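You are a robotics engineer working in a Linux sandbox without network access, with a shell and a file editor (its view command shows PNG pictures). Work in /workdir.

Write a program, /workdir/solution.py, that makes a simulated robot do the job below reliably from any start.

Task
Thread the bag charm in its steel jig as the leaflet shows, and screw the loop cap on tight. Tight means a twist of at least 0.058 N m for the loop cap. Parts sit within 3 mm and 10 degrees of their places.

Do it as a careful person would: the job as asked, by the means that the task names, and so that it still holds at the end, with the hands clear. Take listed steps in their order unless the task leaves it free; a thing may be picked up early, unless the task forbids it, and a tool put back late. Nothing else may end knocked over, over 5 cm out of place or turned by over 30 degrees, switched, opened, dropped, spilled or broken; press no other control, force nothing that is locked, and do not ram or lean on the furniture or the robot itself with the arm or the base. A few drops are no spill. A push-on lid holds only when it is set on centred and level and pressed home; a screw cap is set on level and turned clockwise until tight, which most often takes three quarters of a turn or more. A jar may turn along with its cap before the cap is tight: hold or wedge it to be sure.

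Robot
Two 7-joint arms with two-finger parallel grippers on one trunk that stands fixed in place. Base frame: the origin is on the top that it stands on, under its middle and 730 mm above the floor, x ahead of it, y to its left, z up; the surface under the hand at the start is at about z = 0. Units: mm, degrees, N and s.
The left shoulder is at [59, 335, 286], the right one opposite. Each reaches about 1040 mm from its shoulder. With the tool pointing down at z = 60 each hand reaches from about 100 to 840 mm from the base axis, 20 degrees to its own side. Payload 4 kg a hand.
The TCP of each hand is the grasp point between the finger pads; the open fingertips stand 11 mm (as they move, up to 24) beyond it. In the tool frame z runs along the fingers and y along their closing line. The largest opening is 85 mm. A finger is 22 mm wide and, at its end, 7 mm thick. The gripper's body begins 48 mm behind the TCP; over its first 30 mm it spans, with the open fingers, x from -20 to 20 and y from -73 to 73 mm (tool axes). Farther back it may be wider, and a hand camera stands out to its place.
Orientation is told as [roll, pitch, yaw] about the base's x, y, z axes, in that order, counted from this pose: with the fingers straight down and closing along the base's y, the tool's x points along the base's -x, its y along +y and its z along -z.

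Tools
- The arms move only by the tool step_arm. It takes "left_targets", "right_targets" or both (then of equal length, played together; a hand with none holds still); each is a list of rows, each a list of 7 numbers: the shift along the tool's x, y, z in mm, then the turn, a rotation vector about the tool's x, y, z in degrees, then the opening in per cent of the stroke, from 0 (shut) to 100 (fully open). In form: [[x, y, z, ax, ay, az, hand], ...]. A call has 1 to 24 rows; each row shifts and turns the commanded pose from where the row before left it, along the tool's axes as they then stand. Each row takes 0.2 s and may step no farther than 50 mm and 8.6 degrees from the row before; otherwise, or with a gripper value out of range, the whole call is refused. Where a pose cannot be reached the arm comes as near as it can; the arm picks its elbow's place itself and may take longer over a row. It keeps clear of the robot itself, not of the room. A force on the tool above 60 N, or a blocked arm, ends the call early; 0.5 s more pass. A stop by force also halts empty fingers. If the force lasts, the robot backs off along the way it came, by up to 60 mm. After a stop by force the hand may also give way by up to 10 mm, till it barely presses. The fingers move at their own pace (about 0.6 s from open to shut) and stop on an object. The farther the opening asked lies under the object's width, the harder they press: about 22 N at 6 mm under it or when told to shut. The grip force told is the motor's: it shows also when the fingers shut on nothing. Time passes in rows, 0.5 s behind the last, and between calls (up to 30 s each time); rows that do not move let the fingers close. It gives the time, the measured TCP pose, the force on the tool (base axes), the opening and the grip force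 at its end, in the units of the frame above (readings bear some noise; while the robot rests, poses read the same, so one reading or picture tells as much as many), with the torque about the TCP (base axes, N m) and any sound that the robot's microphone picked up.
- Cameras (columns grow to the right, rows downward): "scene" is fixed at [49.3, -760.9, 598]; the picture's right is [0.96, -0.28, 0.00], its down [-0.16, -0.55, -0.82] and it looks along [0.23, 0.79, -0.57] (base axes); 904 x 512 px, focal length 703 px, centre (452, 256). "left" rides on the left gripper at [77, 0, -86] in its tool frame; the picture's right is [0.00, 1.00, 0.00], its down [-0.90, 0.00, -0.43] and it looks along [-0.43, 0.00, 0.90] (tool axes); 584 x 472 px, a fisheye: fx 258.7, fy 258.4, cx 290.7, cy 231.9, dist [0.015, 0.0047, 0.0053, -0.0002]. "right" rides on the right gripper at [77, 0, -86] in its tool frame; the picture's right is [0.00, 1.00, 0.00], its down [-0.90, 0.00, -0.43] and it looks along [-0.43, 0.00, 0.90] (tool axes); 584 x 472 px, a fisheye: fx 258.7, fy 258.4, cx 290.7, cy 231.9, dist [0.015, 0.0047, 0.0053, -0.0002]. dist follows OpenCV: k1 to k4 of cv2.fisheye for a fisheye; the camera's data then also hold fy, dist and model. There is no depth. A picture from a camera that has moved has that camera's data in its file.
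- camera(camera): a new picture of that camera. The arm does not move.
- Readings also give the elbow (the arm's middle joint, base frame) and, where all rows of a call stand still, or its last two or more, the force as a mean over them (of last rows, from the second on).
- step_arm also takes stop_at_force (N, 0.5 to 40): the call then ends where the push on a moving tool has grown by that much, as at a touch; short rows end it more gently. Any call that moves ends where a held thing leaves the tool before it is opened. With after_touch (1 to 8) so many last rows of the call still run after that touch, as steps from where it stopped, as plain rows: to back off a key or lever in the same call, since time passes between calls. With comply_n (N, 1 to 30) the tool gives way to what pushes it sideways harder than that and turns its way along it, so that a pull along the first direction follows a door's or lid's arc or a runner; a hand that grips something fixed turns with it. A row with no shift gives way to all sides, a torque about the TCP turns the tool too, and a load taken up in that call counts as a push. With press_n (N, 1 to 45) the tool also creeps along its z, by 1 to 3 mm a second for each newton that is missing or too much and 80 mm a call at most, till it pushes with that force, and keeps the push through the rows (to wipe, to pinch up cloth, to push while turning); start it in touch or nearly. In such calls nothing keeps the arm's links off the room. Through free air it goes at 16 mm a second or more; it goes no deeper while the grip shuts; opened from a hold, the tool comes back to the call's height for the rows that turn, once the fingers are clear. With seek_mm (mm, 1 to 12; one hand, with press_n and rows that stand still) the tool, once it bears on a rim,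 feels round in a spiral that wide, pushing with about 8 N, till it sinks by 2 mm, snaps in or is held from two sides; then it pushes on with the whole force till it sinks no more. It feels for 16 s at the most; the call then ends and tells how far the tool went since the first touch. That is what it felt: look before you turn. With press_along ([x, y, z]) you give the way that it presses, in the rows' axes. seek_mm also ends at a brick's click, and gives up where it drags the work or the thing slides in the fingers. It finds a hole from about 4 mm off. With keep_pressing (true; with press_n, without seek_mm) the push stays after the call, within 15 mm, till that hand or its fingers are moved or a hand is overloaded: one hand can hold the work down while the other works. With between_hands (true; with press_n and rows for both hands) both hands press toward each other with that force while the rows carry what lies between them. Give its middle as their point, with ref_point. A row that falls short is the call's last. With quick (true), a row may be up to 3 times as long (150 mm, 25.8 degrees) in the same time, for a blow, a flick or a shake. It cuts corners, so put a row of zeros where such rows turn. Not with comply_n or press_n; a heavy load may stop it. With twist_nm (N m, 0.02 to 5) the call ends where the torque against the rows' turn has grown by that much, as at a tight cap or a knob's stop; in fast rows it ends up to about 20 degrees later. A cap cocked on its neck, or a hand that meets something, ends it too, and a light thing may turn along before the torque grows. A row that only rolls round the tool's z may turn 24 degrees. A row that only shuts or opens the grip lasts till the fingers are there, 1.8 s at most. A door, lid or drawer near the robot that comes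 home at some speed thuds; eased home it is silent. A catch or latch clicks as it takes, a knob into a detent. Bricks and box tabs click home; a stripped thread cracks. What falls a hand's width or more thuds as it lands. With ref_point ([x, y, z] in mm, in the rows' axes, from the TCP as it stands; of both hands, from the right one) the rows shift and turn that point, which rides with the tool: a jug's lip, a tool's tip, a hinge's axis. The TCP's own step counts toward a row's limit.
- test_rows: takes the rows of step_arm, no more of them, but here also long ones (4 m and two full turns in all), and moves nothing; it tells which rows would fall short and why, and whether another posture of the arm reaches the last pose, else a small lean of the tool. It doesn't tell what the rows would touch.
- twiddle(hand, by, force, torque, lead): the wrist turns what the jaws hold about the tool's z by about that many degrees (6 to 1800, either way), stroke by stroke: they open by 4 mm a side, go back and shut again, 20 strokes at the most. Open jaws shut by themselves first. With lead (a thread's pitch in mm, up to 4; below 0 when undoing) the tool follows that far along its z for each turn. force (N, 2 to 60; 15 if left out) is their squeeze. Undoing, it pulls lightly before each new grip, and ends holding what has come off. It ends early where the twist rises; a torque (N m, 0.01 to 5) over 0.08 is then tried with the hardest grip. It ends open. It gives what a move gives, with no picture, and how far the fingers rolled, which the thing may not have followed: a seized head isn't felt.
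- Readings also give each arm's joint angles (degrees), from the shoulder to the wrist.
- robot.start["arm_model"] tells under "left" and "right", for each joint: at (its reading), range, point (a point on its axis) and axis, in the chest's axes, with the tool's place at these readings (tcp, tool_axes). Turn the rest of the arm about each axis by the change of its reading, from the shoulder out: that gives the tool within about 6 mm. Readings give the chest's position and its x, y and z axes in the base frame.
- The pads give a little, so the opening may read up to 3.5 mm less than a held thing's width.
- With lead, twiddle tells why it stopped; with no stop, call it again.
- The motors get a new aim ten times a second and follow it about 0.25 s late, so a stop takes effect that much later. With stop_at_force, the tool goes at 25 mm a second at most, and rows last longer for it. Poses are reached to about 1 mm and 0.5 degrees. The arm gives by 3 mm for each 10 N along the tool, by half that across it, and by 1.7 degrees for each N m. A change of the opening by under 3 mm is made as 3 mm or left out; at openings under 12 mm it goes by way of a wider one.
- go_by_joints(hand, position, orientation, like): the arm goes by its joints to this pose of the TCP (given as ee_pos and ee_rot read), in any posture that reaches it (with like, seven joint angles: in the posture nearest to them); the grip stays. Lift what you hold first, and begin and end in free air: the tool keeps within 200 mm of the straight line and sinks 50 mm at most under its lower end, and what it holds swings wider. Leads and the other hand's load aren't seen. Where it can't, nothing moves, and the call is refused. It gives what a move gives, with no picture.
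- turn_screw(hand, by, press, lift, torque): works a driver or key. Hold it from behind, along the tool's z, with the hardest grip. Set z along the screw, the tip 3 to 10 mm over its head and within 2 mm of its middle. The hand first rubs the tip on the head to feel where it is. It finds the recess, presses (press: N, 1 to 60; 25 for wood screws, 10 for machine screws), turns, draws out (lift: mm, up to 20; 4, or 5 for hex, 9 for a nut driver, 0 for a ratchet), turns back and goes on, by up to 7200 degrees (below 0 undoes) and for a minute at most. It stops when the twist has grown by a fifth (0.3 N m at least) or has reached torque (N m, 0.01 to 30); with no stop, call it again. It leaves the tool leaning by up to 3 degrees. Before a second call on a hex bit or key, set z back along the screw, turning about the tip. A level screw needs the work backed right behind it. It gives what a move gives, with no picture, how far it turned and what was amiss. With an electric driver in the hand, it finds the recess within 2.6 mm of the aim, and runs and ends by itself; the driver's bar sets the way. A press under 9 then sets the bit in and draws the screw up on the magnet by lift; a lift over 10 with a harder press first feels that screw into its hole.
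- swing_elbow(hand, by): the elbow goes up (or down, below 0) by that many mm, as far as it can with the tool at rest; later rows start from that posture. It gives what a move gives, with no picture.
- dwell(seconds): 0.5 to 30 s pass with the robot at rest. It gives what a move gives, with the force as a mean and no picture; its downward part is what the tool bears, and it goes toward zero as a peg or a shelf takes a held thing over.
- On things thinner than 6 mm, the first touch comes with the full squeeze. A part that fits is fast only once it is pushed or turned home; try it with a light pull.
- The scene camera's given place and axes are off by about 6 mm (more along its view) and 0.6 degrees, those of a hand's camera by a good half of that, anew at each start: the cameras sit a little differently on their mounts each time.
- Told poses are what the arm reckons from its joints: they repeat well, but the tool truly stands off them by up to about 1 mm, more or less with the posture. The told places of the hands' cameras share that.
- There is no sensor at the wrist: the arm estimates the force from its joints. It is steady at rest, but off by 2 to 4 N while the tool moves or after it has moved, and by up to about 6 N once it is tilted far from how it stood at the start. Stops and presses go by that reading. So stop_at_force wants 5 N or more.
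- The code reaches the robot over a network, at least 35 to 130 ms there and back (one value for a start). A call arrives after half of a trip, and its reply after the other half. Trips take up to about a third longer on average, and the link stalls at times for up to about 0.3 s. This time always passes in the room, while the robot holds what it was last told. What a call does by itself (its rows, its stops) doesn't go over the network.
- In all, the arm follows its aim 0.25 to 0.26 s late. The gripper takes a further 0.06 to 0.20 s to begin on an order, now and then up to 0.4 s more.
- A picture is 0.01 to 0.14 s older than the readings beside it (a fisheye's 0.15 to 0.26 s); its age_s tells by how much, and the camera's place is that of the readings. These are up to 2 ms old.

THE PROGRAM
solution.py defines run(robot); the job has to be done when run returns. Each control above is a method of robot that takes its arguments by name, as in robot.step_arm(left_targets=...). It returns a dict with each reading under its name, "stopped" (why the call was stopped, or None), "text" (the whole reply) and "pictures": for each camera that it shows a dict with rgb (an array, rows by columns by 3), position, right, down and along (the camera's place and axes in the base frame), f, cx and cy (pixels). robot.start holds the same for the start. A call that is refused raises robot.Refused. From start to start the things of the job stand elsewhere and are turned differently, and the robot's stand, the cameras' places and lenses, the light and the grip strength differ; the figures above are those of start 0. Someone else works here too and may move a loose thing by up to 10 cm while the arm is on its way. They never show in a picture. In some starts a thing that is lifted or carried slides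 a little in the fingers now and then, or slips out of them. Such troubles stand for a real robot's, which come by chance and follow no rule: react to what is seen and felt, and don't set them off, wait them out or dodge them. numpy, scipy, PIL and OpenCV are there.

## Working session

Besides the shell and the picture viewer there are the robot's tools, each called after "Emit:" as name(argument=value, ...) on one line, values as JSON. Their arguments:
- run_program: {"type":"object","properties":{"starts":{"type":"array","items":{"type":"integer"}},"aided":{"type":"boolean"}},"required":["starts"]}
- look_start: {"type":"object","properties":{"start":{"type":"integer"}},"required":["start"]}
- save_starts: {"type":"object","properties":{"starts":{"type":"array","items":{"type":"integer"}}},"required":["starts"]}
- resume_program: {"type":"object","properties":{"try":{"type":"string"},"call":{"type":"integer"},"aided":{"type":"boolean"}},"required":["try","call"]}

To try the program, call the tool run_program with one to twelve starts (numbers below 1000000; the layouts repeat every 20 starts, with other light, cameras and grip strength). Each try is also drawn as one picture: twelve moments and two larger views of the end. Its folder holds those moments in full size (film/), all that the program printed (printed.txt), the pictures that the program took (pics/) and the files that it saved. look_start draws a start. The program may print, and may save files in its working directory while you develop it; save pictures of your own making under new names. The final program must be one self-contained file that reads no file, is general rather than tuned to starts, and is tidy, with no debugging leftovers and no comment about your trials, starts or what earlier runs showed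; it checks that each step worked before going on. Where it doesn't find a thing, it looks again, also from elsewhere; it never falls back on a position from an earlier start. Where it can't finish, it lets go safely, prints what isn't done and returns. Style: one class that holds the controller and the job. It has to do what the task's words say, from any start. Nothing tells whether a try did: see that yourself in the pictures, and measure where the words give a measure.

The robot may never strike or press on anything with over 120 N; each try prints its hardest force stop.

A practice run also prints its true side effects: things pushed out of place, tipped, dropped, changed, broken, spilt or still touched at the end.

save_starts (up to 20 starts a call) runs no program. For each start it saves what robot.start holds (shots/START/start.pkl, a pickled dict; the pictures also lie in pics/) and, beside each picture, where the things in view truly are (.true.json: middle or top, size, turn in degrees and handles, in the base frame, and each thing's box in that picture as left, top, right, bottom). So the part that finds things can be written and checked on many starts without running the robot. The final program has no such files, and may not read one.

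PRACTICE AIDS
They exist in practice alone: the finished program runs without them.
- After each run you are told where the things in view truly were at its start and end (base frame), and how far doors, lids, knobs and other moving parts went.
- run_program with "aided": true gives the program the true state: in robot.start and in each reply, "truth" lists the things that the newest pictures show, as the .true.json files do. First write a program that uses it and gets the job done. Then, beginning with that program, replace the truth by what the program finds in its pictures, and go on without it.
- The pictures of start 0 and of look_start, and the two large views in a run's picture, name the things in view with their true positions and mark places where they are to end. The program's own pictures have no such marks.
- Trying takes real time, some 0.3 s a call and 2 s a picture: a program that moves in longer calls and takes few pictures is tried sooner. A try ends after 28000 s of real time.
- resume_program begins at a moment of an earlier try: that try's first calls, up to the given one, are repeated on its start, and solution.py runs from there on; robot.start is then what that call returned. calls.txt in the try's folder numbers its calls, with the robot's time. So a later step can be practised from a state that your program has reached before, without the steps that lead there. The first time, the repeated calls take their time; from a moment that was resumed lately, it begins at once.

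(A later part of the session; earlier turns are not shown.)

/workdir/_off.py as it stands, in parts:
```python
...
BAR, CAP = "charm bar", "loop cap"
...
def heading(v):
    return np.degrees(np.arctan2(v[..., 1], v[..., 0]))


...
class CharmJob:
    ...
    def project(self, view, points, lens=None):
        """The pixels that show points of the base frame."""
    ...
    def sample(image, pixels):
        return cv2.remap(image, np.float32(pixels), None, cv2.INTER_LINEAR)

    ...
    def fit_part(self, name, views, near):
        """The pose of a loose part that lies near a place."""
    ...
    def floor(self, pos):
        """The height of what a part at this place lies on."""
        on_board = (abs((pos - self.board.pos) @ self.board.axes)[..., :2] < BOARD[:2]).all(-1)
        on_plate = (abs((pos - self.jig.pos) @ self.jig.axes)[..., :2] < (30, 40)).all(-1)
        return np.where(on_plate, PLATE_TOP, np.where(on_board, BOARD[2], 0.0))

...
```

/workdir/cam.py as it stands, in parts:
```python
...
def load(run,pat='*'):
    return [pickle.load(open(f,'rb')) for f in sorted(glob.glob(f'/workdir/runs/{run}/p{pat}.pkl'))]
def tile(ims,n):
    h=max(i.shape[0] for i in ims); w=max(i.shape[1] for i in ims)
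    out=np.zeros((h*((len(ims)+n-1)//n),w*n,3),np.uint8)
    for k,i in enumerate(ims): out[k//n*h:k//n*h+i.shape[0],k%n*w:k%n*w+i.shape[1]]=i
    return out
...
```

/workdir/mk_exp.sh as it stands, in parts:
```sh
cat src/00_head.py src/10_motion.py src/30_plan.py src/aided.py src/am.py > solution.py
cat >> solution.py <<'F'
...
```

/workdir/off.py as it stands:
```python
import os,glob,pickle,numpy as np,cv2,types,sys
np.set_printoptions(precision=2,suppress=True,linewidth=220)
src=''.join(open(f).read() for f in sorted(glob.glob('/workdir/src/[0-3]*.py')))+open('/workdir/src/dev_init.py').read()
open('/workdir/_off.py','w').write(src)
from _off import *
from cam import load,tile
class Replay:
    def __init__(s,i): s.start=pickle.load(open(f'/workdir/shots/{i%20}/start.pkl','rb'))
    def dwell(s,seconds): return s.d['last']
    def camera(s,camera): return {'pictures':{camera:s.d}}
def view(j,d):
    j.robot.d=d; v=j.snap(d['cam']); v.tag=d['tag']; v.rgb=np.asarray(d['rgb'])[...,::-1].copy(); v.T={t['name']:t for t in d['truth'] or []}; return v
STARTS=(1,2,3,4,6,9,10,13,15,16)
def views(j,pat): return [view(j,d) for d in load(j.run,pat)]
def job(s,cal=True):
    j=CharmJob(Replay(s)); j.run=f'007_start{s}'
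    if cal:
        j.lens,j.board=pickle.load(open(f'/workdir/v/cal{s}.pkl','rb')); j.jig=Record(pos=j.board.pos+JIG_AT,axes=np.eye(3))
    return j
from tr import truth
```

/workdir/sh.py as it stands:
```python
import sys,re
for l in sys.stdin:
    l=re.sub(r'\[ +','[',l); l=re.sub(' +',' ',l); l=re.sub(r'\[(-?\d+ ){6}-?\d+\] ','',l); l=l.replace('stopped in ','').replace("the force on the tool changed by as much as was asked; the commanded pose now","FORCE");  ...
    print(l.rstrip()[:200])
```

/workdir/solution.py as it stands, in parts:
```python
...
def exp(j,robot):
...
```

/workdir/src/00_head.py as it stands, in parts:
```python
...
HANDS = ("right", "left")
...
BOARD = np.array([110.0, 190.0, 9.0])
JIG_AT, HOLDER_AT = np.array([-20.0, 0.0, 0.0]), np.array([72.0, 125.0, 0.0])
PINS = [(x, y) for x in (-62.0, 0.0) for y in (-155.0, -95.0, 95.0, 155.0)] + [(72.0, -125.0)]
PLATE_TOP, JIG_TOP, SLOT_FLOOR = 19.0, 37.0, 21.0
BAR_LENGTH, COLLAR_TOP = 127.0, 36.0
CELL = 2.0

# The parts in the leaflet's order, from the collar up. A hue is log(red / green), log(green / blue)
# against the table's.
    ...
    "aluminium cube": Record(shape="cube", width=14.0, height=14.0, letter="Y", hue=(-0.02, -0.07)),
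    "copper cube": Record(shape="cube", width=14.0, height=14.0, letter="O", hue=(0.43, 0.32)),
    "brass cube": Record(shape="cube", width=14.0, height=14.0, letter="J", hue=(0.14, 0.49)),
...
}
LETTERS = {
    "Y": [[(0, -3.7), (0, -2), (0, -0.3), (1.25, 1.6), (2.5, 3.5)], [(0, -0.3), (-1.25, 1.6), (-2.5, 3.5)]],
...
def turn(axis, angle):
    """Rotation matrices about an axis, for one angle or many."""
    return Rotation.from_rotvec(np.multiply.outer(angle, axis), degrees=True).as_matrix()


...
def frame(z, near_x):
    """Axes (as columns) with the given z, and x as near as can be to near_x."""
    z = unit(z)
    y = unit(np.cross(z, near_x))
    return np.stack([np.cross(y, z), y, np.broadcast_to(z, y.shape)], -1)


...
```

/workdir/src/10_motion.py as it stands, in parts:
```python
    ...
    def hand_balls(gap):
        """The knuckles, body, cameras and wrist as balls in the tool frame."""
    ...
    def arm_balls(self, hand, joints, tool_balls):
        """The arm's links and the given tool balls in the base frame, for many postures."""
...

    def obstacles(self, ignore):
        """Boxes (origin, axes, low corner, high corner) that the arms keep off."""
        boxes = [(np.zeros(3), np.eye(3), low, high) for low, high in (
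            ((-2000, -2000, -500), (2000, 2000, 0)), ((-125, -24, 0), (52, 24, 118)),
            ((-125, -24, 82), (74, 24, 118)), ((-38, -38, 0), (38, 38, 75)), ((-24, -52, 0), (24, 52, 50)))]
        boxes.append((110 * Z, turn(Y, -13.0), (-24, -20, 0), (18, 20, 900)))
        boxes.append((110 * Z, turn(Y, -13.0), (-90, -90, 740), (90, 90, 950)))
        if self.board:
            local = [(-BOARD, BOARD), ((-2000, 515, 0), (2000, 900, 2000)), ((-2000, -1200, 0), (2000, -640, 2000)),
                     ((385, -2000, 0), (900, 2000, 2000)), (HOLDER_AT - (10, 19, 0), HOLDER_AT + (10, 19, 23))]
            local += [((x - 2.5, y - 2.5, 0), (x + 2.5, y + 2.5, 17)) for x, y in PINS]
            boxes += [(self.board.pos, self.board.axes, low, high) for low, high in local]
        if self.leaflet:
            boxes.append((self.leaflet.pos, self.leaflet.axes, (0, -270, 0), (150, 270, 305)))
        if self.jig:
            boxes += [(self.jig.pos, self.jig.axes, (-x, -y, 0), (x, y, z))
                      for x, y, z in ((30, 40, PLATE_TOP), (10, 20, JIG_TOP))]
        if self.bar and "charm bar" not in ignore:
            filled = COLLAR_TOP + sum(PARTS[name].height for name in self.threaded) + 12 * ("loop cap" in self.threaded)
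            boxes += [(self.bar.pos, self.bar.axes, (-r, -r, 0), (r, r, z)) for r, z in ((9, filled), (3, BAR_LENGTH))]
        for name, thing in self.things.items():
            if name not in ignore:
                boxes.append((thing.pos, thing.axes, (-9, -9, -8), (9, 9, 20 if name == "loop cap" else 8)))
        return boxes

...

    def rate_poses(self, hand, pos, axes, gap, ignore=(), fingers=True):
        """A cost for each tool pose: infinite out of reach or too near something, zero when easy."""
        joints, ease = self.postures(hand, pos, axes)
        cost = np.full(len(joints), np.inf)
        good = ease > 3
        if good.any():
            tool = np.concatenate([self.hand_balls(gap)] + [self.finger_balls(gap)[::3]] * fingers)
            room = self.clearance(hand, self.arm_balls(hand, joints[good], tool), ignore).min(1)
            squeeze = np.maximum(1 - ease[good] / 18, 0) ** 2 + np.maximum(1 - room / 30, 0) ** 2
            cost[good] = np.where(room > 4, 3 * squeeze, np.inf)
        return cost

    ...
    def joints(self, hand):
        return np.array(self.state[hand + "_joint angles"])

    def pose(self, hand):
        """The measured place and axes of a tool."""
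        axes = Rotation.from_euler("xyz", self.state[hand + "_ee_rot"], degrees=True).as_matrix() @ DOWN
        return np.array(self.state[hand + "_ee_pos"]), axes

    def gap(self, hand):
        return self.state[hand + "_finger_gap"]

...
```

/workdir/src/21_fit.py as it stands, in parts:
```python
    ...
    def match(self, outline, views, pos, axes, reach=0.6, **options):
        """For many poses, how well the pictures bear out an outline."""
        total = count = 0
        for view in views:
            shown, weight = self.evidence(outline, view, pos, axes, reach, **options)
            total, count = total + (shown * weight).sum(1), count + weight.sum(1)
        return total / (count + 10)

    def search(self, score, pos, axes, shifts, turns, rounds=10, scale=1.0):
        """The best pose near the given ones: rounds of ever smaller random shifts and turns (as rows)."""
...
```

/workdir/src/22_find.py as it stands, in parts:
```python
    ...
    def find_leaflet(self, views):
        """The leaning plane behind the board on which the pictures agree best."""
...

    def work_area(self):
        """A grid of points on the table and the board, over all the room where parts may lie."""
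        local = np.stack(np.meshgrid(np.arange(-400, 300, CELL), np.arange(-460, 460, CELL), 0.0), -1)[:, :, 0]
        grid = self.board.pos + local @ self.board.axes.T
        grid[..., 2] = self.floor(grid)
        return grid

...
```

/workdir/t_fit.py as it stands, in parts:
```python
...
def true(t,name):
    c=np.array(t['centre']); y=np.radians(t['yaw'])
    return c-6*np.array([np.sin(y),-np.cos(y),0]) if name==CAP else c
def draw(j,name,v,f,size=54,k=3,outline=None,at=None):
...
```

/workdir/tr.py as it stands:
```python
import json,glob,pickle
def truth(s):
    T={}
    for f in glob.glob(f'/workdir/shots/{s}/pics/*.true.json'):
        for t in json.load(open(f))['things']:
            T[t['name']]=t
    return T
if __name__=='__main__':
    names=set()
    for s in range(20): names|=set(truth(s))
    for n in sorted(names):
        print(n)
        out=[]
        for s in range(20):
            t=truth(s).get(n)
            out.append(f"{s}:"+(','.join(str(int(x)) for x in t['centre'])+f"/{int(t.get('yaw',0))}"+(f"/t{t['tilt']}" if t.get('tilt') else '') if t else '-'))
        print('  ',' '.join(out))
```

View /workdir/v/a.png

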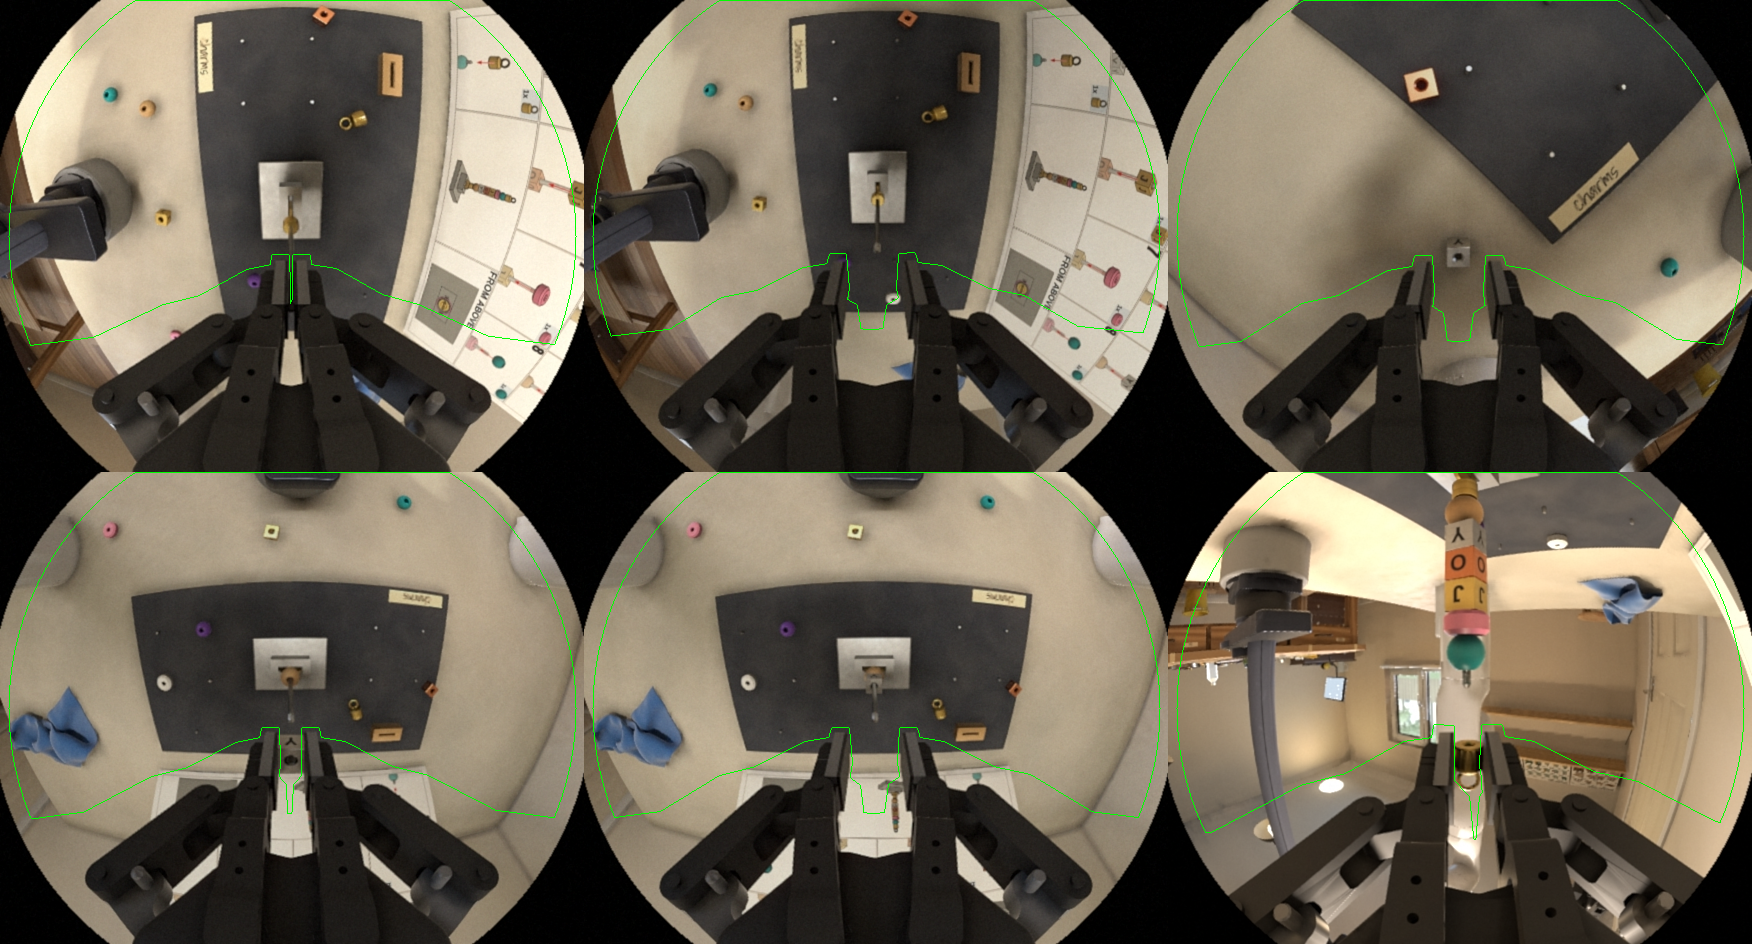

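```bash
cd /workdir && grep -n "left the tool\|MOVED\|NO PLAN\|FAILED" runs/007_start*/log.txt | cut -c1-170 | python3 sh.py | head -40; echo; grep -h "^lift\|^carry\|^grip" runs/007_start10/log.txt | python3 sh.py | sed 's/err.*g / g /' | cut -c1-190
```

```text
runs/007_start1/log.txt:5:FAILED the left arm cannot get there (it found no way there; nothing moved)
runs/007_start10/log.txt:5:FAILED the right arm cannot get there (it found no way there; nothing moved)
runs/007_start10/log.txt:33:FAILED copper cube the left arm was stopped on its way (stopped (left hand): the held thing left the tool; the commanded pose is now the measu
runs/007_start10/log.txt:34:fail l [255.1 -175.3 66.9] err [0. 0. 0.] g 0.0 stopped (left hand): the held
runs/007_start10/log.txt:70:FAILED loop cap the right arm was stopped on its way (stopped (right hand): the held thing left the tool; the commanded pose is now the measur
runs/007_start10/log.txt:71:fail r [265.7 151.3 113.3] err [0. 0. 0.] g 0.0 stopped (right hand): the held thing le
runs/007_start13/log.txt:42:NO PLAN pink bead 0 0 [117. -184. 9.] [-0.6 -0.3 0.7]
runs/007_start15/log.txt:5:FAILED no clear way for the left arm
runs/007_start16/log.txt:5:FAILED the left arm cannot get there (it found no way there; nothing moved)
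runs/007_start3/log.txt:5:FAILED the left arm cannot get there (it found no way there; nothing moved)
runs/007_start3/log.txt:19:NO PLAN aluminium cube 0 0 [-58. -200. 7.] [-0.9 0.4 0. ]
runs/007_start4/log.txt:5:FAILED the left arm cannot get there (it found no way there; nothing moved)
runs/007_start4/log.txt:8:NO PLAN wooden bead 0 0 [-119. 183. 9.] [0.5 -0.8 0.4]
runs/007_start4/log.txt:31:NO PLAN brass cube 0 0 [-123. 140. 7.] [-0.2 1. 0. ]
runs/007_start4/log.txt:54:MOVED loop cap [389.9 -126. 16. ] [391. -43.5 16. ]
runs/007_start4/log.txt:55:NO PLAN loop cap 52 116 [35. -34.5 16. ] [-1. -0.1 0. ]
runs/007_start6/log.txt:5:FAILED no clear way for the right arm
runs/007_start6/log.txt:48:NO PLAN pink bead 0 0 [91. 196. 10.] [-0.3 0.7 0.6]
runs/007_start9/log.txt:5:FAILED no clear way for the left arm
runs/007_start9/log.txt:63:NO PLAN teal bead 0 14 [119. -11. 8.] [0.8 -0.1 0.6]

grip l [427.7 166.3 129.5]  g 3.4 71.4 | [428.0, 166.0, 72.0] -90.0 0 inhand [0.2 -0.4 57.5]
lift l [427.4 165.9 180.4]  g 3.4 73.8 | [428.0, 166.0, 123.0] -90.0 0 inhand [-0.2 -0.6 57.4]
carry l [336.2 41.1 180.2]  g 3.4 75.9 | [337.0, 41.0, 123.0] -90.0 0 inhand [0.1 -0.8 57.2]
grip l [452.3 51. 34.6]  g 17.5 124.4 | [453.0, 50.0, 17.0] 93.0 1 inhand [0.3 -1.2 17.6]
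lift l [451.8 51.1 65.2]  g 17.5 125.6 | [452.0, 50.0, 48.0] 93.0 1 inhand [0.7 -0.9 17.2]
carry l [336.3 41. 200.1]  g 17.5 130.2 | [337.0, 40.0, 183.0] 135.0 1 inhand [1. -0.7 17.1]
grip r [214.8 130.2 25.6]  g 14.1 181.4 | [215.0, 130.0, 7.0] -50.0 0 inhand [0. 0.2 18.6]
lift r [214.8 130. 56.6]  g 14.1 182.7 | [215.0, 130.0, 38.0] -50.0 0 inhand [0.2 0.1 18.6]
carry r [335.9 40.8 200.6]  g 14.1 188.0 | [337.0, 41.0, 181.0] 0.0 0 inhand [0.1 1.1 19.6]
grip l [244.3 -187. 25.5]  g 14.1 246.1 | [244.0, -187.0, 7.0] -119.0 0 inhand [-0.2 -0.2 18.5]
lift l [244. -186.9 56.1]  g 14.1 247.4 | [244.0, -187.0, 7.0] -119.0 0 inhand [-0.2 0.2 49.1]
grip r [423.7 -118.9 34.7]  g 14.1 287.6 | [424.0, -119.0, 16.0] -55.0 0 inhand [-0.2 0.1 18.7]
lift r [423.8 -118.6 65.1]  g 14.1 288.8 | [424.0, -119.0, 16.0] -55.0 0 inhand [-0.4 -0.2 49.1]
carry r [336.1 41.1 200.4]  g 14.1 292.2 | [424.0, -119.0, 16.0] -55.0 0 inhand [-87.9 -159.9 184.6]
grip r [414.1 -8.2 34.8]  g 20.1 354.4 | [414.0, -8.0, 14.0] 60.0 0 inhand [-0.1 -0.2 20.8]
lift r [414.1 -8.2 64.7]  g 20.1 355.9 | [414.0, -8.0, 14.0] 60.0 0 inhand [-0.2 -0.1 50.7]
carry r [336. 41.3 199.6]  g 20.1 365.1 | [414.0, -8.0, 14.0] 60.0 0 inhand [-87.5 -27.6 185.9]
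grip r [374. 160.4 34.4]  g 16.7 418.8 | [374.0, 160.0, 17.0] -46.0 0 inhand [0. -0.5 17.4]
lift r [374.2 160.5 65.6]  g 16.7 420.1 | [374.0, 160.0, 17.0] -46.0 0 inhand [0.3 -0.7 48.6]
carry r [336.1 41.4 199.3]  g 16.7 426.7 | [374.0, 160.0, 17.0] -46.0 0 inhand [124. 6.4 182.5]
grip r [259.6 191.2 35.4]  g 14.4 475.6 | [260.0, 194.0, 16.0] -17.0 90 inhand [-11.7 -0.5 15.8]
lift r [259.1 190.4 65.6]  g 14.4 477.0 | [260.0, 194.0, 16.0] -17.0 90 inhand [-32.3 -0.2 37.9]
```

```bash
cd /workdir && cat > t_conf.py <<'E'
from t_fit import *
R={}
for s in STARTS:
    j=job(s)
    for name in ("aluminium cube","brass cube",CAP,"wooden bead"):
        V=views(j,'*_look_'+name.split()[0]); t=V[-1].T.get(name) if V else None
        if not t: continue
        c=true(t,name)
        R.setdefault(name,[]).append([j.fit_part(m,V,c).mark for m in ("wooden bead","brass cube" if name!="aluminium cube" else name,"pink bead",CAP)])
for n,r in R.items(): print(n); print(np.array(r).T)
E
python3 t_conf.py
```

```text
aluminium cube
[[1.27 1.16 1.04 1.53 1.27 1.62 1.12 0.99 1.94 1.3 ]
 [1.53 1.68 1.51 2.05 1.5  1.87 1.26 1.1  2.33 1.63]
 [1.18 1.03 0.92 1.62 1.05 1.62 0.95 0.95 1.88 1.19]
 [1.08 1.1  0.88 1.5  0.89 1.14 0.86 0.9  1.45 1.02]]
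brass cube
[[1.69 1.94 2.04 1.76 1.92 2.18 2.12 2.15 2.16]
 [2.04 2.26 2.15 2.11 1.94 2.37 2.22 2.27 2.3 ]
 [1.42 1.67 1.77 1.47 1.81 2.14 2.19 2.21 2.1 ]
 [1.34 1.39 1.38 1.48 1.46 1.79 1.88 1.91 1.74]]
loop cap
[[1.68 1.79 1.82 1.2  1.76 1.28 1.44 1.77 1.54]
 [1.23 1.26 1.39 0.84 1.16 0.98 1.   1.23 1.02]
 [1.46 1.5  1.6  0.98 1.52 1.26 1.26 1.58 1.24]
 [2.4  2.32 2.47 1.61 2.03 1.98 1.8  2.44 1.93]]
wooden bead
[[1.87 1.66 1.96 1.44 2.37 2.42 2.36 1.9  1.93 1.92]
 [0.92 0.64 0.96 0.72 1.38 1.3  1.34 0.97 0.97 0.97]
 [1.02 0.86 1.03 1.   1.81 1.67 1.74 1.07 1.03 1.07]
 [0.99 0.68 1.05 1.06 1.35 1.37 1.32 1.04 1.05 1.09]]
```

```bash
cd /workdir && python3 - <<'E'
s=open('src/22_find.py').read()
i=s.index('    def work_area(self):')
s=s[:i]+'''    def lay_out_map(self):
        """A grid on the table and the board, over all the room where parts may lie."""
        local = np.stack(np.meshgrid(np.arange(-420, 260, CELL), np.arange(-500, 500, CELL), 0.0), -1)[:, :, 0]
        grid = self.board.pos + local @ self.board.axes.T
        grid[..., 2] = self.floor(grid)
        self.map = Record(grid=grid, seen=0.0, marks=dict.fromkeys(HUES, 0.0))

    def learn_table(self, hand, views):
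        """Takes the table's hue in a hand's pictures as that camera's white."""
        grid = self.map.grid
        table = grid[(grid[..., 2] == 0) & (np.linalg.norm(grid - self.board.pos, axis=-1) < 260)][None, ::5]
        hues = [self.sample(view.tones, pixels)[self.sample(view.clear, pixels) > 0.9]
                for view in views for pixels in [self.project(view, table)]]
        self.table_hue[hand] = np.median(np.concatenate(hues), 0)[1:]

    def likeness(self, colour, hand, tones):
        """How near the tones come to a colour, from zero to one."""
        hue, hues = np.array(HUES[colour]), tones[..., 1:] - self.table_hue[hand]
        if colour == "aluminium":
            return np.exp(-(np.linalg.norm(hues - hue, axis=-1) / 0.13) ** 4)
        strength = np.clip(hues @ hue / (hue @ hue), 0.8, 1.2)
        off = np.linalg.norm(hues - strength[..., None] * hue, axis=-1) / (0.04 + 0.12 * np.linalg.norm(hue))
        return np.exp(-off ** 2)

    def remember(self, view):
        """Enters a picture in the map: blobs of each colour, and for grey parts their dark hole."""
        grid = self.map.grid
        pixels, sight = self.project(view, grid + 11 * Z), view.eye - grid
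        tones, weight = self.sample(view.tones, pixels), ndimage.minimum_filter(self.sample(view.clear, pixels), 7)
        weight *= np.minimum(250 ** 2 * sight[..., 2] / np.linalg.norm(sight, axis=-1) ** 3, 1) ** 2
        self.map.seen += weight * (1 - self.map.seen / 2)
        for colour, marks in self.map.marks.items():
            if colour == "aluminium":
                light = self.sample(view.tones, self.project(view, grid + 13 * Z))[..., 0]
                lines = np.ones((1, 5)), np.ones((5, 1)), np.eye(5), np.eye(5)[::-1]
                around = np.min([cv2.morphologyEx(light, cv2.MORPH_CLOSE, np.uint8(line)) for line in lines], 0)
                alike = cv2.GaussianBlur(np.minimum(around - light, 0.4), (0, 0), 1.2) / 0.2
                alike *= self.likeness(colour, view.hand, cv2.blur(tones, (7, 7)))
            else:
                alike = self.likeness(colour, view.hand, tones)
                alike = 1.5 * (cv2.GaussianBlur(alike, (0, 0), 2) - cv2.GaussianBlur(alike, (0, 0), 7))
            self.map.marks[colour] = marks + weight * (np.sqrt(np.maximum(alike, 0)) - marks / 2)

    def spots(self, colour):
        """The places where the map shows a loose part of a colour, the likeliest first."""
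        marks = (self.map.marks[colour] / (self.map.seen + 0.05)) ** 2
        peaks = (marks == ndimage.maximum_filter(marks, 11)) & (marks > 0.05)
        places, marks = self.map.grid[peaks] + 8 * Z, marks[peaks]
        behind = (places - self.leaflet.pos) @ frame(Z, self.leaflet.axes[:, 0])
        marks *= (places[:, 0] > -20) & ((behind[:, 0] < 0) | (abs(behind[:, 1]) > 270))
        marks *= self.distances(places, self.fixtures()).min(1) > 0
        for fitting, reach in ((self.jig.pos, (34, 44)), (self.on_board(HOLDER_AT), (14, 23))):
            marks *= np.where((abs((places - fitting) @ self.board.axes)[:, :2] < reach).all(1), 0.15, 1)
        return [Record(pos=places[i], mark=marks[i]) for i in np.argsort(-marks) if marks[i] > 0.05]
'''
open('src/22_find.py','w').write(s)

s=open('src/00_head.py').read()
a=s.index('# The parts in the leaflet'); b=s.index('LETTERS = {')
s=s[:a]+'''# Hues as log(red / green), log(green / blue) against the table's.
HUES = {"wood": (0.18, 0.25), "aluminium": (-0.02, -0.07), "copper": (0.43, 0.32), "brass": (0.14, 0.49),
        "pink": (0.41, -0.24), "teal": (-1.06, -0.1), "purple": (0.35, -0.8)}

# The parts in the leaflet's order, from the collar up.
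BAR, CAP = "charm bar", "loop cap"
PARTS = {
    "wooden bead": Record(shape="ball", colour="wood", width=18.0, height=16.0, letter=None),
    "Y cube": Record(shape="cube", colour="aluminium", width=14.0, height=14.0, letter="Y"),
    "O cube": Record(shape="cube", colour="copper", width=14.0, height=14.0, letter="O"),
    "J cube": Record(shape="cube", colour="brass", width=14.0, height=14.0, letter="J"),
    "pink bead": Record(shape="disc", colour="pink", width=20.0, height=10.0, letter=None),
    "teal bead": Record(shape="ball", colour="teal", width=17.0, height=15.0, letter=None),
    CAP: Record(shape="cap", colour="brass", width=14.0, height=14.0, letter=None),
}
'''.replace('"Y cube"','"aluminium cube"').replace('"O cube"','"copper cube"').replace('"J cube"','"brass cube"')+'''LOOK_ALIKES = {"aluminium cube": "pink bead", "brass cube": CAP, CAP: "brass cube"}
'''+s[b:]
open('src/00_head.py','w').write(s)

s=open('src/10_motion.py').read()
a=s.index('    def obstacles(self, ignore):'); b=s.index('    def rate_poses(')
s=s[:a]+'''    def on_board(self, place):
        return self.board.pos + self.board.axes @ place

    def fixtures(self):
        """The robot's stand, the walls and the leaflet as boxes (origin, axes, low corner, high corner)."""
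        boxes = [(np.zeros(3), np.eye(3), low, high) for low, high in (
            ((-125, -24, 0), (52, 24, 118)), ((-125, -24, 82), (74, 24, 118)), ((-38, -38, 0), (38, 38, 75)),
            ((-24, -52, 0), (24, 52, 50)))]
        boxes.append((110 * Z, turn(Y, -13.0), (-24, -20, 0), (18, 20, 900)))
        boxes.append((110 * Z, turn(Y, -13.0), (-90, -90, 740), (90, 90, 950)))
        if self.board:
            boxes += [(self.board.pos, self.board.axes, low, high) for low, high in (
                ((-2000, 515, 0), (2000, 900, 2000)), ((-2000, -1200, 0), (2000, -640, 2000)),
                ((385, -2000, 0), (900, 2000, 2000)))]
        if self.leaflet:
            boxes.append((self.leaflet.pos, self.leaflet.axes, (0, -270, 0), (150, 270, 305)))
        return boxes

    def obstacles(self, with_bar):
        """All boxes that the arms keep off."""
        boxes = self.fixtures() + [(np.zeros(3), np.eye(3), (-2000, -2000, -500), (2000, 2000, 0))]
        if self.board:
            local = [(-BOARD, BOARD), (HOLDER_AT - (10, 19, 0), HOLDER_AT + (10, 19, 23))]
            local += [((x - 2, y - 2, 0), (x + 2, y + 2, 17)) for x, y in PINS]
            boxes += [(self.board.pos, self.board.axes, low, high) for low, high in local]
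        if self.jig:
            boxes += [(self.jig.pos, self.jig.axes, (-x, -y, 0), (x, y, z))
                      for x, y, z in ((30, 40, PLATE_TOP), (10, 20, JIG_TOP))]
        if self.bar and with_bar:
            filled = COLLAR_TOP + sum(PARTS[name].height for name in self.threaded) + 15 * (CAP in self.threaded)
            boxes += [(self.bar.pos, self.bar.axes, (-r, -r, 0), (r, r, z)) for r, z in ((9, filled), (3, BAR_LENGTH))]
        return boxes

    @staticmethod
    def distances(points, boxes):
        """How far each point is from each box; negative inside it."""
        origins, axes, low, high = (np.float32(column) for column in zip(*boxes))
        middles = np.einsum("bi,bij->jb", origins, axes) + (low + high).T / 2
        out = abs(np.float32(points) @ axes.T - middles[:, None]) - (high - low).T[:, None] / 2
        return np.sqrt(np.square(np.maximum(out, 0)).sum(0)) + np.minimum(out.max(0), 0)

    def clearance(self, hand, balls, with_bar=True):
        """For many sets of balls, the least distance of each set to every obstacle and to the other arm."""
        centres, radii = balls[..., :3], balls[..., 3]
        boxes = self.distances(centres.reshape(-1, 3), self.obstacles(with_bar)).reshape(*radii.shape, -1)
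        gaps = list((boxes - radii[..., None]).min(1).T)
        for arm in self.arm.values():
            offset = centres - arm.shoulder
            column = np.hypot(np.hypot(offset[..., 0], offset[..., 1]), np.maximum(offset[..., 2], 0)) - 50
            gaps.append((np.minimum(column, np.linalg.norm(offset, axis=2) - 76) - radii).min(1))
        other = self.other(hand)
        bulk = np.array([(0, 0, -25, 75), (25, 0, -125, 90), (0, 0, -230, 55)])
        if self.pose(other)[0][2] < 400:
            bulk = np.concatenate([self.hand_balls(self.gap(other)), [(0, 0, 6, 20 + self.gap(other) / 2)]])
        apart = [(np.linalg.norm(centres - ball[:3], axis=2) - ball[3] - radii).min(1)
                 for ball in self.arm_balls(other, self.joints(other), bulk)[0]]
        return np.stack(gaps + [np.min(apart, 0) - 15], 1)

'''+s[b:]
s=s.replace("def rate_poses(self, hand, pos, axes, gap, ignore=(), fingers=True):","def rate_poses(self, hand, pos, axes, gap, with_bar=True, fingers=True):").replace("tool), ignore).min(1)","tool), with_bar).min(1)")
open('src/10_motion.py','w').write(s)
E
cat > t_spot.py <<'E'
from t_fit import *
ims=[]
for s in STARTS:
    j=job(s); P=views(j,'*_park'); V=views(j,'*_survey'); T={}
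    for v in P+V: T.update(v.T)
    j.find_leaflet(P); j.lay_out_map()
    for h in HANDS: j.learn_table(h,[v for v in V if v.hand==h])
    t0=time.time()
    for v in P+V: j.remember(v)
    print(s,'%.1f'%(time.time()-t0))
    pickle.dump((j.leaflet,j.table_hue),open(f'v/env{s}.pkl','wb'))
    for name in PARTS:
        out=''
        for stage in (0,1):
            if stage:
                for v in views(j,'*_look_'+name.split()[0]): j.remember(v); T.update(v.T)
            S=j.spots(PARTS[name].colour); c=true(T[name],name); d=[np.linalg.norm((q.pos-c)[:2]) for q in S]; k=int(np.argmin(d))
            out+=' || r%d d %.1f m %.2f '%(k,d[k],S[k].mark)+' '.join('%.2f@%d,%d'%(q.mark,*(q.pos-j.board.pos)[:2]) for q in [q for q in S if q is not S[k]][:2] if q.mark>0.12)
        print('  ',name[:4],out)
E
python3 t_spot.py
```

```text
1 2.1
   wood  || r0 d 3.1 m 0.83 0.19@9,184 0.12@31,74 || r0 d 3.1 m 0.86 0.19@9,184 0.15@-98,149
   alum  || r1 d 1.4 m 0.89 0.91@0,-153 0.13@-12,103 || r0 d 1.4 m 1.02 0.91@0,-153 0.19@-52,107
   copp  || r0 d 4.8 m 0.29 0.12@-164,103 || r0 d 3.0 m 0.70 
   bras  || r1 d 4.7 m 0.66 0.77@39,84 || r1 d 1.5 m 0.40 0.77@39,84
   pink  || r0 d 5.7 m 0.49  || r0 d 4.4 m 0.74 
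   teal  || r0 d 2.1 m 0.91  || r0 d 0.8 m 0.87 
   loop  || r0 d 4.4 m 0.77 0.40@-163,-16 || r0 d 1.7 m 0.85 0.40@-163,-16
2 2.0
   wood  || r0 d 0.8 m 0.93 0.17@57,8 || r0 d 0.8 m 0.95 0.20@-41,-194 0.17@57,8
   alum  || r0 d 0.7 m 0.96 0.84@0,-155 0.20@6,-331 || r1 d 1.4 m 0.71 0.84@0,-155 0.20@6,-331
   copp  || r0 d 1.8 m 0.80 0.14@-23,-232 || r0 d 1.8 m 0.90 
   bras  || r0 d 4.7 m 0.82 0.65@47,8 0.12@-27,-232 || r0 d 2.8 m 0.69 0.65@47,8 0.12@-27,-232
   pink  || r0 d 2.3 m 0.65  || r0 d 5.1 m 0.51 
   teal  || r0 d 1.8 m 0.85  || r0 d 1.6 m 0.84 
   loop  || r1 d 2.5 m 0.65 0.69@-190,3 0.12@-27,-232 || r0 d 0.6 m 0.76 0.69@-190,3 0.12@-27,-232
3 1.9
   wood  || r0 d 2.6 m 0.79 0.15@82,75 || r0 d 2.6 m 0.77 0.15@82,75
   alum  || r1 d 0.5 m 0.54 0.92@0,-153 0.47@-56,-187 || r1 d 0.5 m 0.55 0.70@-2,-155 0.14@78,79
   copp  || r0 d 4.7 m 0.80 0.17@-184,-1 || r0 d 2.8 m 0.76 
   bras  || r0 d 3.4 m 0.78 0.53@84,65 || r0 d 3.4 m 0.81 0.53@84,65
   pink  || r0 d 5.7 m 0.75  || r0 d 5.7 m 0.64 
   teal  || r0 d 2.2 m 0.89  || r0 d 0.4 m 0.77 
   loop  || r0 d 2.9 m 0.53 0.29@-163,78 0.28@-151,76 || r0 d 1.0 m 0.67 0.25@-163,78
4 1.6
   wood  || r0 d 3.2 m 0.95  || r0 d 2.1 m 0.84 0.18@-96,169
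   alum  || r1 d 0.7 m 0.82 1.00@0,-153 0.22@-58,103 || r0 d 0.7 m 1.14 0.85@0,-153 0.32@-151,-84
   copp  || r0 d 1.7 m 0.36 0.16@-118,181 || r0 d 2.7 m 0.66 0.16@-118,181
   bras  || r0 d 1.4 m 0.89 0.80@34,-115 0.16@-116,183 || r0 d 1.4 m 0.84 0.80@34,-115 0.16@-114,181
   pink  || r0 d 1.9 m 0.67  || r0 d 3.4 m 0.76 
   teal  || r0 d 2.1 m 0.71  || r0 d 3.2 m 0.80 
   loop  || r1 d 1.6 m 0.75 0.81@-124,139 0.14@-114,181 || r1 d 4.2 m 0.43 0.81@-124,139 0.14@-114,181
6 1.4
   wood  || r0 d 3.3 m 0.86 0.21@72,-185 0.17@-96,161 || r0 d 2.7 m 0.83 0.18@72,-183 0.15@-96,161
   alum  || r0 d 1.1 m 0.90 0.83@0,-153 0.23@60,-157 || r0 d 1.1 m 0.86 0.83@0,-153 0.23@60,-157
   copp  || r0 d 1.9 m 0.71 0.13@72,-7 || r0 d 1.9 m 0.69 0.13@72,-7
   bras  || r0 d 1.6 m 0.76 0.71@66,-175 || r0 d 4.0 m 0.72 0.71@66,-175
   pink  || r0 d 2.4 m 0.74  || r0 d 1.3 m 0.74 
   teal  || r0 d 2.4 m 0.90  || r0 d 2.0 m 0.75 
   loop  || r0 d 0.9 m 0.82 0.72@-174,45 0.17@63,0 || r0 d 0.9 m 0.88 0.71@-174,45 0.18@65,0
9 1.8
   wood  || r0 d 2.0 m 0.85 0.16@112,-187 0.16@-25,-272 || r0 d 2.0 m 0.86 0.16@112,-187 0.15@-25,-272
   alum  || r0 d 0.6 m 0.94 0.90@0,-153 0.19@11,148 || r0 d 0.6 m 0.93 0.90@0,-153 0.24@-50,95
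   copp  || r0 d 0.9 m 0.34  || r0 d 4.2 m 0.64 
   bras  || r1 d 3.2 m 0.55 0.63@108,-199 || r0 d 1.2 m 0.69 0.63@108,-199
   pink  || r0 d 5.3 m 0.82  || r0 d 4.4 m 0.75 
   teal  || r0 d 1.2 m 0.87  || r0 d 1.6 m 0.85 
   loop  || r0 d 5.8 m 0.63  || r0 d 1.3 m 0.67 
10 2.0
   wood  || r0 d 3.1 m 0.81 0.15@-98,147 || r0 d 2.1 m 0.84 0.15@-98,147
   alum  || r0 d 2.1 m 0.85 0.78@-1,-156 0.19@10,-91 || r0 d 2.1 m 0.99 0.78@-1,-156 0.19@10,-91
   copp  || r0 d 2.6 m 0.78  || r0 d 2.1 m 0.82 
   bras  || r1 d 2.1 m 0.62 0.84@-92,157 || r1 d 0.1 m 0.80 0.84@-92,157
   pink  || r0 d 3.1 m 0.82  || r0 d 4.4 m 0.77 
   teal  || r0 d 1.3 m 0.90  || r0 d 1.3 m 0.91 
   loop  || r0 d 3.7 m 0.73 0.72@17,0 || r0 d 1.1 m 0.86 0.72@17,0
13 1.6
   wood  || r0 d 4.0 m 0.82  || r0 d 4.3 m 0.79 
   alum  || r1 d 1.1 m 0.52 0.84@-1,-154 0.20@-2,107 || r1 d 1.7 m 0.67 0.84@-1,-154 0.15@-10,107
   copp  || r0 d 2.4 m 0.76  || r0 d 2.4 m 0.65 
   bras  || r1 d 0.6 m 0.63 0.83@-102,161 || r1 d 0.6 m 0.74 0.83@-102,161
   pink  || r0 d 2.5 m 0.90  || r0 d 2.5 m 0.70 
   teal  || r0 d 2.4 m 0.89  || r0 d 0.5 m 0.91 
   loop  || r0 d 1.4 m 0.78  || r0 d 3.4 m 0.86 
15 1.5
   wood  || r0 d 4.5 m 0.84  || r0 d 2.5 m 0.86 
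   alum  || r0 d 1.3 m 1.04 0.86@-1,-156 0.25@-19,-164 || r0 d 1.3 m 1.10 0.71@-1,-156 0.21@-19,-164
   copp  || r0 d 1.6 m 0.61 0.14@-149,-118 || r0 d 2.5 m 0.74 0.14@-149,-118
   bras  || r1 d 0.4 m 0.71 0.73@-68,41 || r1 d 2.1 m 0.69 0.74@-66,41
   pink  || r0 d 3.8 m 0.83  || r0 d 2.7 m 0.49 
   teal  || r0 d 2.1 m 0.93  || r0 d 0.8 m 0.84 
   loop  || r0 d 0.9 m 0.68 0.16@-70,125 0.14@-86,1 || r0 d 0.9 m 0.75 0.16@-77,-40 0.16@-55,-42
16 2.2
   wood  || r0 d 2.9 m 0.82 0.17@-81,-196 || r0 d 2.9 m 0.86 0.26@-73,-194 0.23@-59,-194
   alum  || r1 d 1.5 m 0.93 0.96@0,-153 0.21@-57,-158 || r0 d 0.5 m 1.07 0.96@0,-153 0.26@5,110
   copp  || r0 d 4.0 m 0.51 0.15@-31,-264 || r0 d 3.3 m 0.66 0.15@-31,-264
   bras  || r1 d 2.9 m 0.64 0.86@-75,-208 0.13@-25,-266 || r1 d 2.9 m 0.61 0.86@-75,-208
   pink  || r0 d 5.1 m 0.85  || r0 d 3.9 m 0.60 
   teal  || r0 d 3.8 m 0.78  || r0 d 1.9 m 0.85 
   loop  || r0 d 5.4 m 0.75 0.15@36,-131 || r0 d 1.6 m 0.84 
```

```bash
cd /workdir && cat >> src/21_fit.py <<'E'

    def refit(self, name, views, guess, shifts, turns, count=600, **options):
        """The pose that the pictures show near a guess; shifts and turns (as rows) are its usual errors."""
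        outline, shifts, turns = self.outline(name), np.array(shifts), np.array(turns)
        per_shift, per_turn = np.linalg.pinv(shifts), np.linalg.pinv(turns)

        def score(pos, axes, reach):
            spin = np.degrees(np.cross(guess.axes.T, np.swapaxes(axes, 1, 2)).sum(1) / 2)
            error = np.hstack([(pos - guess.pos) @ per_shift, spin @ per_turn])
            return self.match(outline, views, pos, axes, reach, **options) - 0.03 * np.log1p(error ** 2).sum(1)

        pos = guess.pos + 2 * self.random.normal(size=(count, len(shifts))) @ shifts
        axes = turn(2 * self.random.normal(size=(count, len(turns))) @ turns, 1.0) @ guess.axes
        return self.search(score, pos, axes, shifts, turns, rounds=9, scale=0.8)
E
cat >> off.py <<'E'
def job2(s):
    j=job(s); j.leaflet,j.table_hue=pickle.load(open(f'/workdir/v/env{s}.pkl','rb')); return j
E
cat > t_rod.py <<'E'
from t_fit import *
ims=[]
for s in STARTS[:6]:
    j=job2(s)
    V=views(j,'*_jig'); f=j.refit('jig',V,j.jig,[2*X,2*Y],[3*Z]); print(s,'jig',f.pos-j.jig.pos,heading(f.axes[:,0]),f.mark); j.jig=f
    g=Record(pos=j.on_board(HOLDER_AT+9*Z),axes=np.eye(3))
    v=views(j,'*_bar')[0]; f=j.refit(BAR,[v],g,[0.3*X,0.3*Y],[0.5*X,0.5*Y]); tip=f.pos+127*f.axes[:,2]; print('  bar',f.pos-g.pos,tip-g.pos,f.mark)
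    ims.append(draw(j,BAR,v,f,size=40,k=5,at=tip-6*Z))
    g=Record(pos=j.jig.pos+21*Z,axes=np.eye(3))
    for v in views(j,'*_high_*')[:7]:
        f=j.refit(BAR,[v],g,[0.3*X,0.3*Y],[0.5*X,0.5*Y]); tip=f.pos+127*f.axes[:,2]; print('  ',v.tag,f.pos-g.pos,tip-g.pos,'%.2f'%f.mark,'jig %.2f'%j.refit('jig',[v],j.jig,[X,Y],[Z]).mark)
        ims.append(draw(j,BAR,v,f,size=40,k=5,at=tip-6*Z))
    while len(ims)%8: ims.append(ims[-1]*0)
cv2.imwrite('v/a.png',tile(ims,8))
E
python3 t_rod.py
```

```text
1 jig [ 0.7  -0.54  0.  ] -0.03447542200162371 1.5429521822542456
  bar [ 0.18 -0.01  0.  ] [  1.62  -0.57 126.99] 1.4727513343185876
   high_wooden [-0.02  0.11  0.  ] [ -0.12   0.5  127.  ] 1.58 jig 1.59
   high_aluminium [ 0.04 -0.    0.  ] [ -0.09   1.21 126.99] 0.74 jig 1.45
   high_copper [-1.78  0.06  0.  ] [ -1.98   0.94 127.  ] 0.68 jig 1.44
   high_brass [-0.74  0.88  0.  ] [  3.49   3.02 126.91] 1.21 jig 1.34
   high_pink [ 1.45 -0.03  0.  ] [  1.79  -0.3  127.  ] 0.87 jig 1.38
   high_teal [-0.01  0.01  0.  ] [  9.65  -6.47 126.47] 0.80 jig 1.47
   high_loop [-0.01 -0.14  0.  ] [ -7.04  -1.64 126.8 ] 0.72 jig 1.36
2 jig [0.1  1.14 0.  ] -0.1316895295798039 1.6573373892618388
  bar [0.05 0.01 0.  ] [  0.11   0.08 127.  ] 1.2386191192035434
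   high_aluminium [-0.05  0.02  0.  ] [ -0.16   2.7  126.97] 1.61 jig 1.69
   high_brass [-0.1  -1.77  0.  ] [ -0.74  -1.29 127.  ] 1.16 jig 1.67
   high_pink [-0.05  0.05  0.  ] [ -0.18   0.1  127.  ] 1.30 jig 1.66
   high_teal [-0.02  0.01  0.  ] [  0.46  -0.25 127.  ] 0.78 jig 1.60
   high_loop [-0.02  0.01  0.  ] [ -0.51  -0.16 127.  ] 0.90 jig 1.29
3 jig [-0.11 -0.55  0.  ] 0.18465998685842522 1.6441748364458373
  bar [0.   0.06 0.  ] [  0.85   0.13 127.  ] 1.695673942459086
   high_wooden [ 0.13 -0.    0.  ] [  1.6   -0.37 126.99] 1.33 jig 1.67
   high_copper [-0.22 -0.02  0.  ] [ -1.47   0.13 126.99] 0.91 jig 1.55
   high_brass [-0.14  0.07  0.  ] [ -4.73   1.25 126.91] 0.93 jig 1.53
   high_pink [0.01 0.05 0.  ] [  0.77   0.17 127.  ] 0.98 jig 1.79
   high_teal [ 0.01 -0.09  0.  ] [  4.12  -0.53 126.93] 0.76 jig 1.71
   high_loop [-0.08 -0.04  0.  ] [ -0.12  -0.34 127.  ] 0.72 jig 1.31
4 jig [0.22 0.19 0.  ] 0.033600758392163046 1.6148179123232436
  bar [0.02 0.12 0.  ] [  0.58   0.3  127.  ] 1.5476372372994458
   high_aluminium [ 0.04 -0.    0.  ] [  0.42   0.52 127.  ] 1.35 jig 1.77
   high_copper [-0.04  1.48  0.  ] [  0.05   0.54 127.  ] 0.70 jig 1.43
   high_pink [-0.05 -0.21  0.  ] [  0.07  -0.4  127.  ] 1.10 jig 1.69
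   high_teal [-0.05 -0.04  0.  ] [  0.76   0.34 127.  ] 0.88 jig 1.52
6 jig [0.25 0.85 0.  ] 0.010420151082120487 1.505256194363388
  bar [ 0.07 -0.07  0.  ] [  2.31  -1.84 126.97] 0.9237437302795992
   high_wooden [-0.07 -0.19  0.  ] [ -4.65  -1.05 126.91] 1.22 jig 1.37
   high_aluminium [ 0.08 -0.16  0.  ] [ -4.95  -0.81 126.9 ] 1.13 jig 1.29
   high_copper [ 0.06 -0.    0.  ] [ -4.67  -1.04 126.91] 1.52 jig 1.35
   high_brass [-0.07 -0.13  0.  ] [ -5.06  -0.43 126.9 ] 0.98 jig 1.22
   high_teal [ 0.04 -0.1   0.  ] [  0.67  -0.62 127.  ] 1.25 jig 1.59
   high_loop [0.05 0.16 0.  ] [  3.87   0.14 126.94] 1.45 jig 1.22
9 jig [-0.06 -0.16  0.  ] 0.1629522175802368 1.7207446972076872
  bar [-0.17  0.09  0.  ] [  0.08   2.48 126.98] 1.399194772432906
   high_wooden [-0.19 -0.34  0.  ] [ -4.67  -8.97 126.63] 1.01 jig 1.37
   high_aluminium [-0.14  1.24  0.  ] [ -0.2    1.38 127.  ] 1.01 jig 1.76
   high_copper [0.08 0.06 0.  ] [  0.36   0.53 127.  ] 1.17 jig 1.68
   high_brass [-0.07  0.01  0.  ] [ -0.21  -0.03 127.  ] 0.91 jig 1.59
   high_pink [ 0.03 -0.15  0.  ] [  0.67   0.01 127.  ] 0.88 jig 1.66
   high_loop [-0.08  0.03  0.  ] [ -0.91  -0.11 127.  ] 0.79 jig 1.27
```

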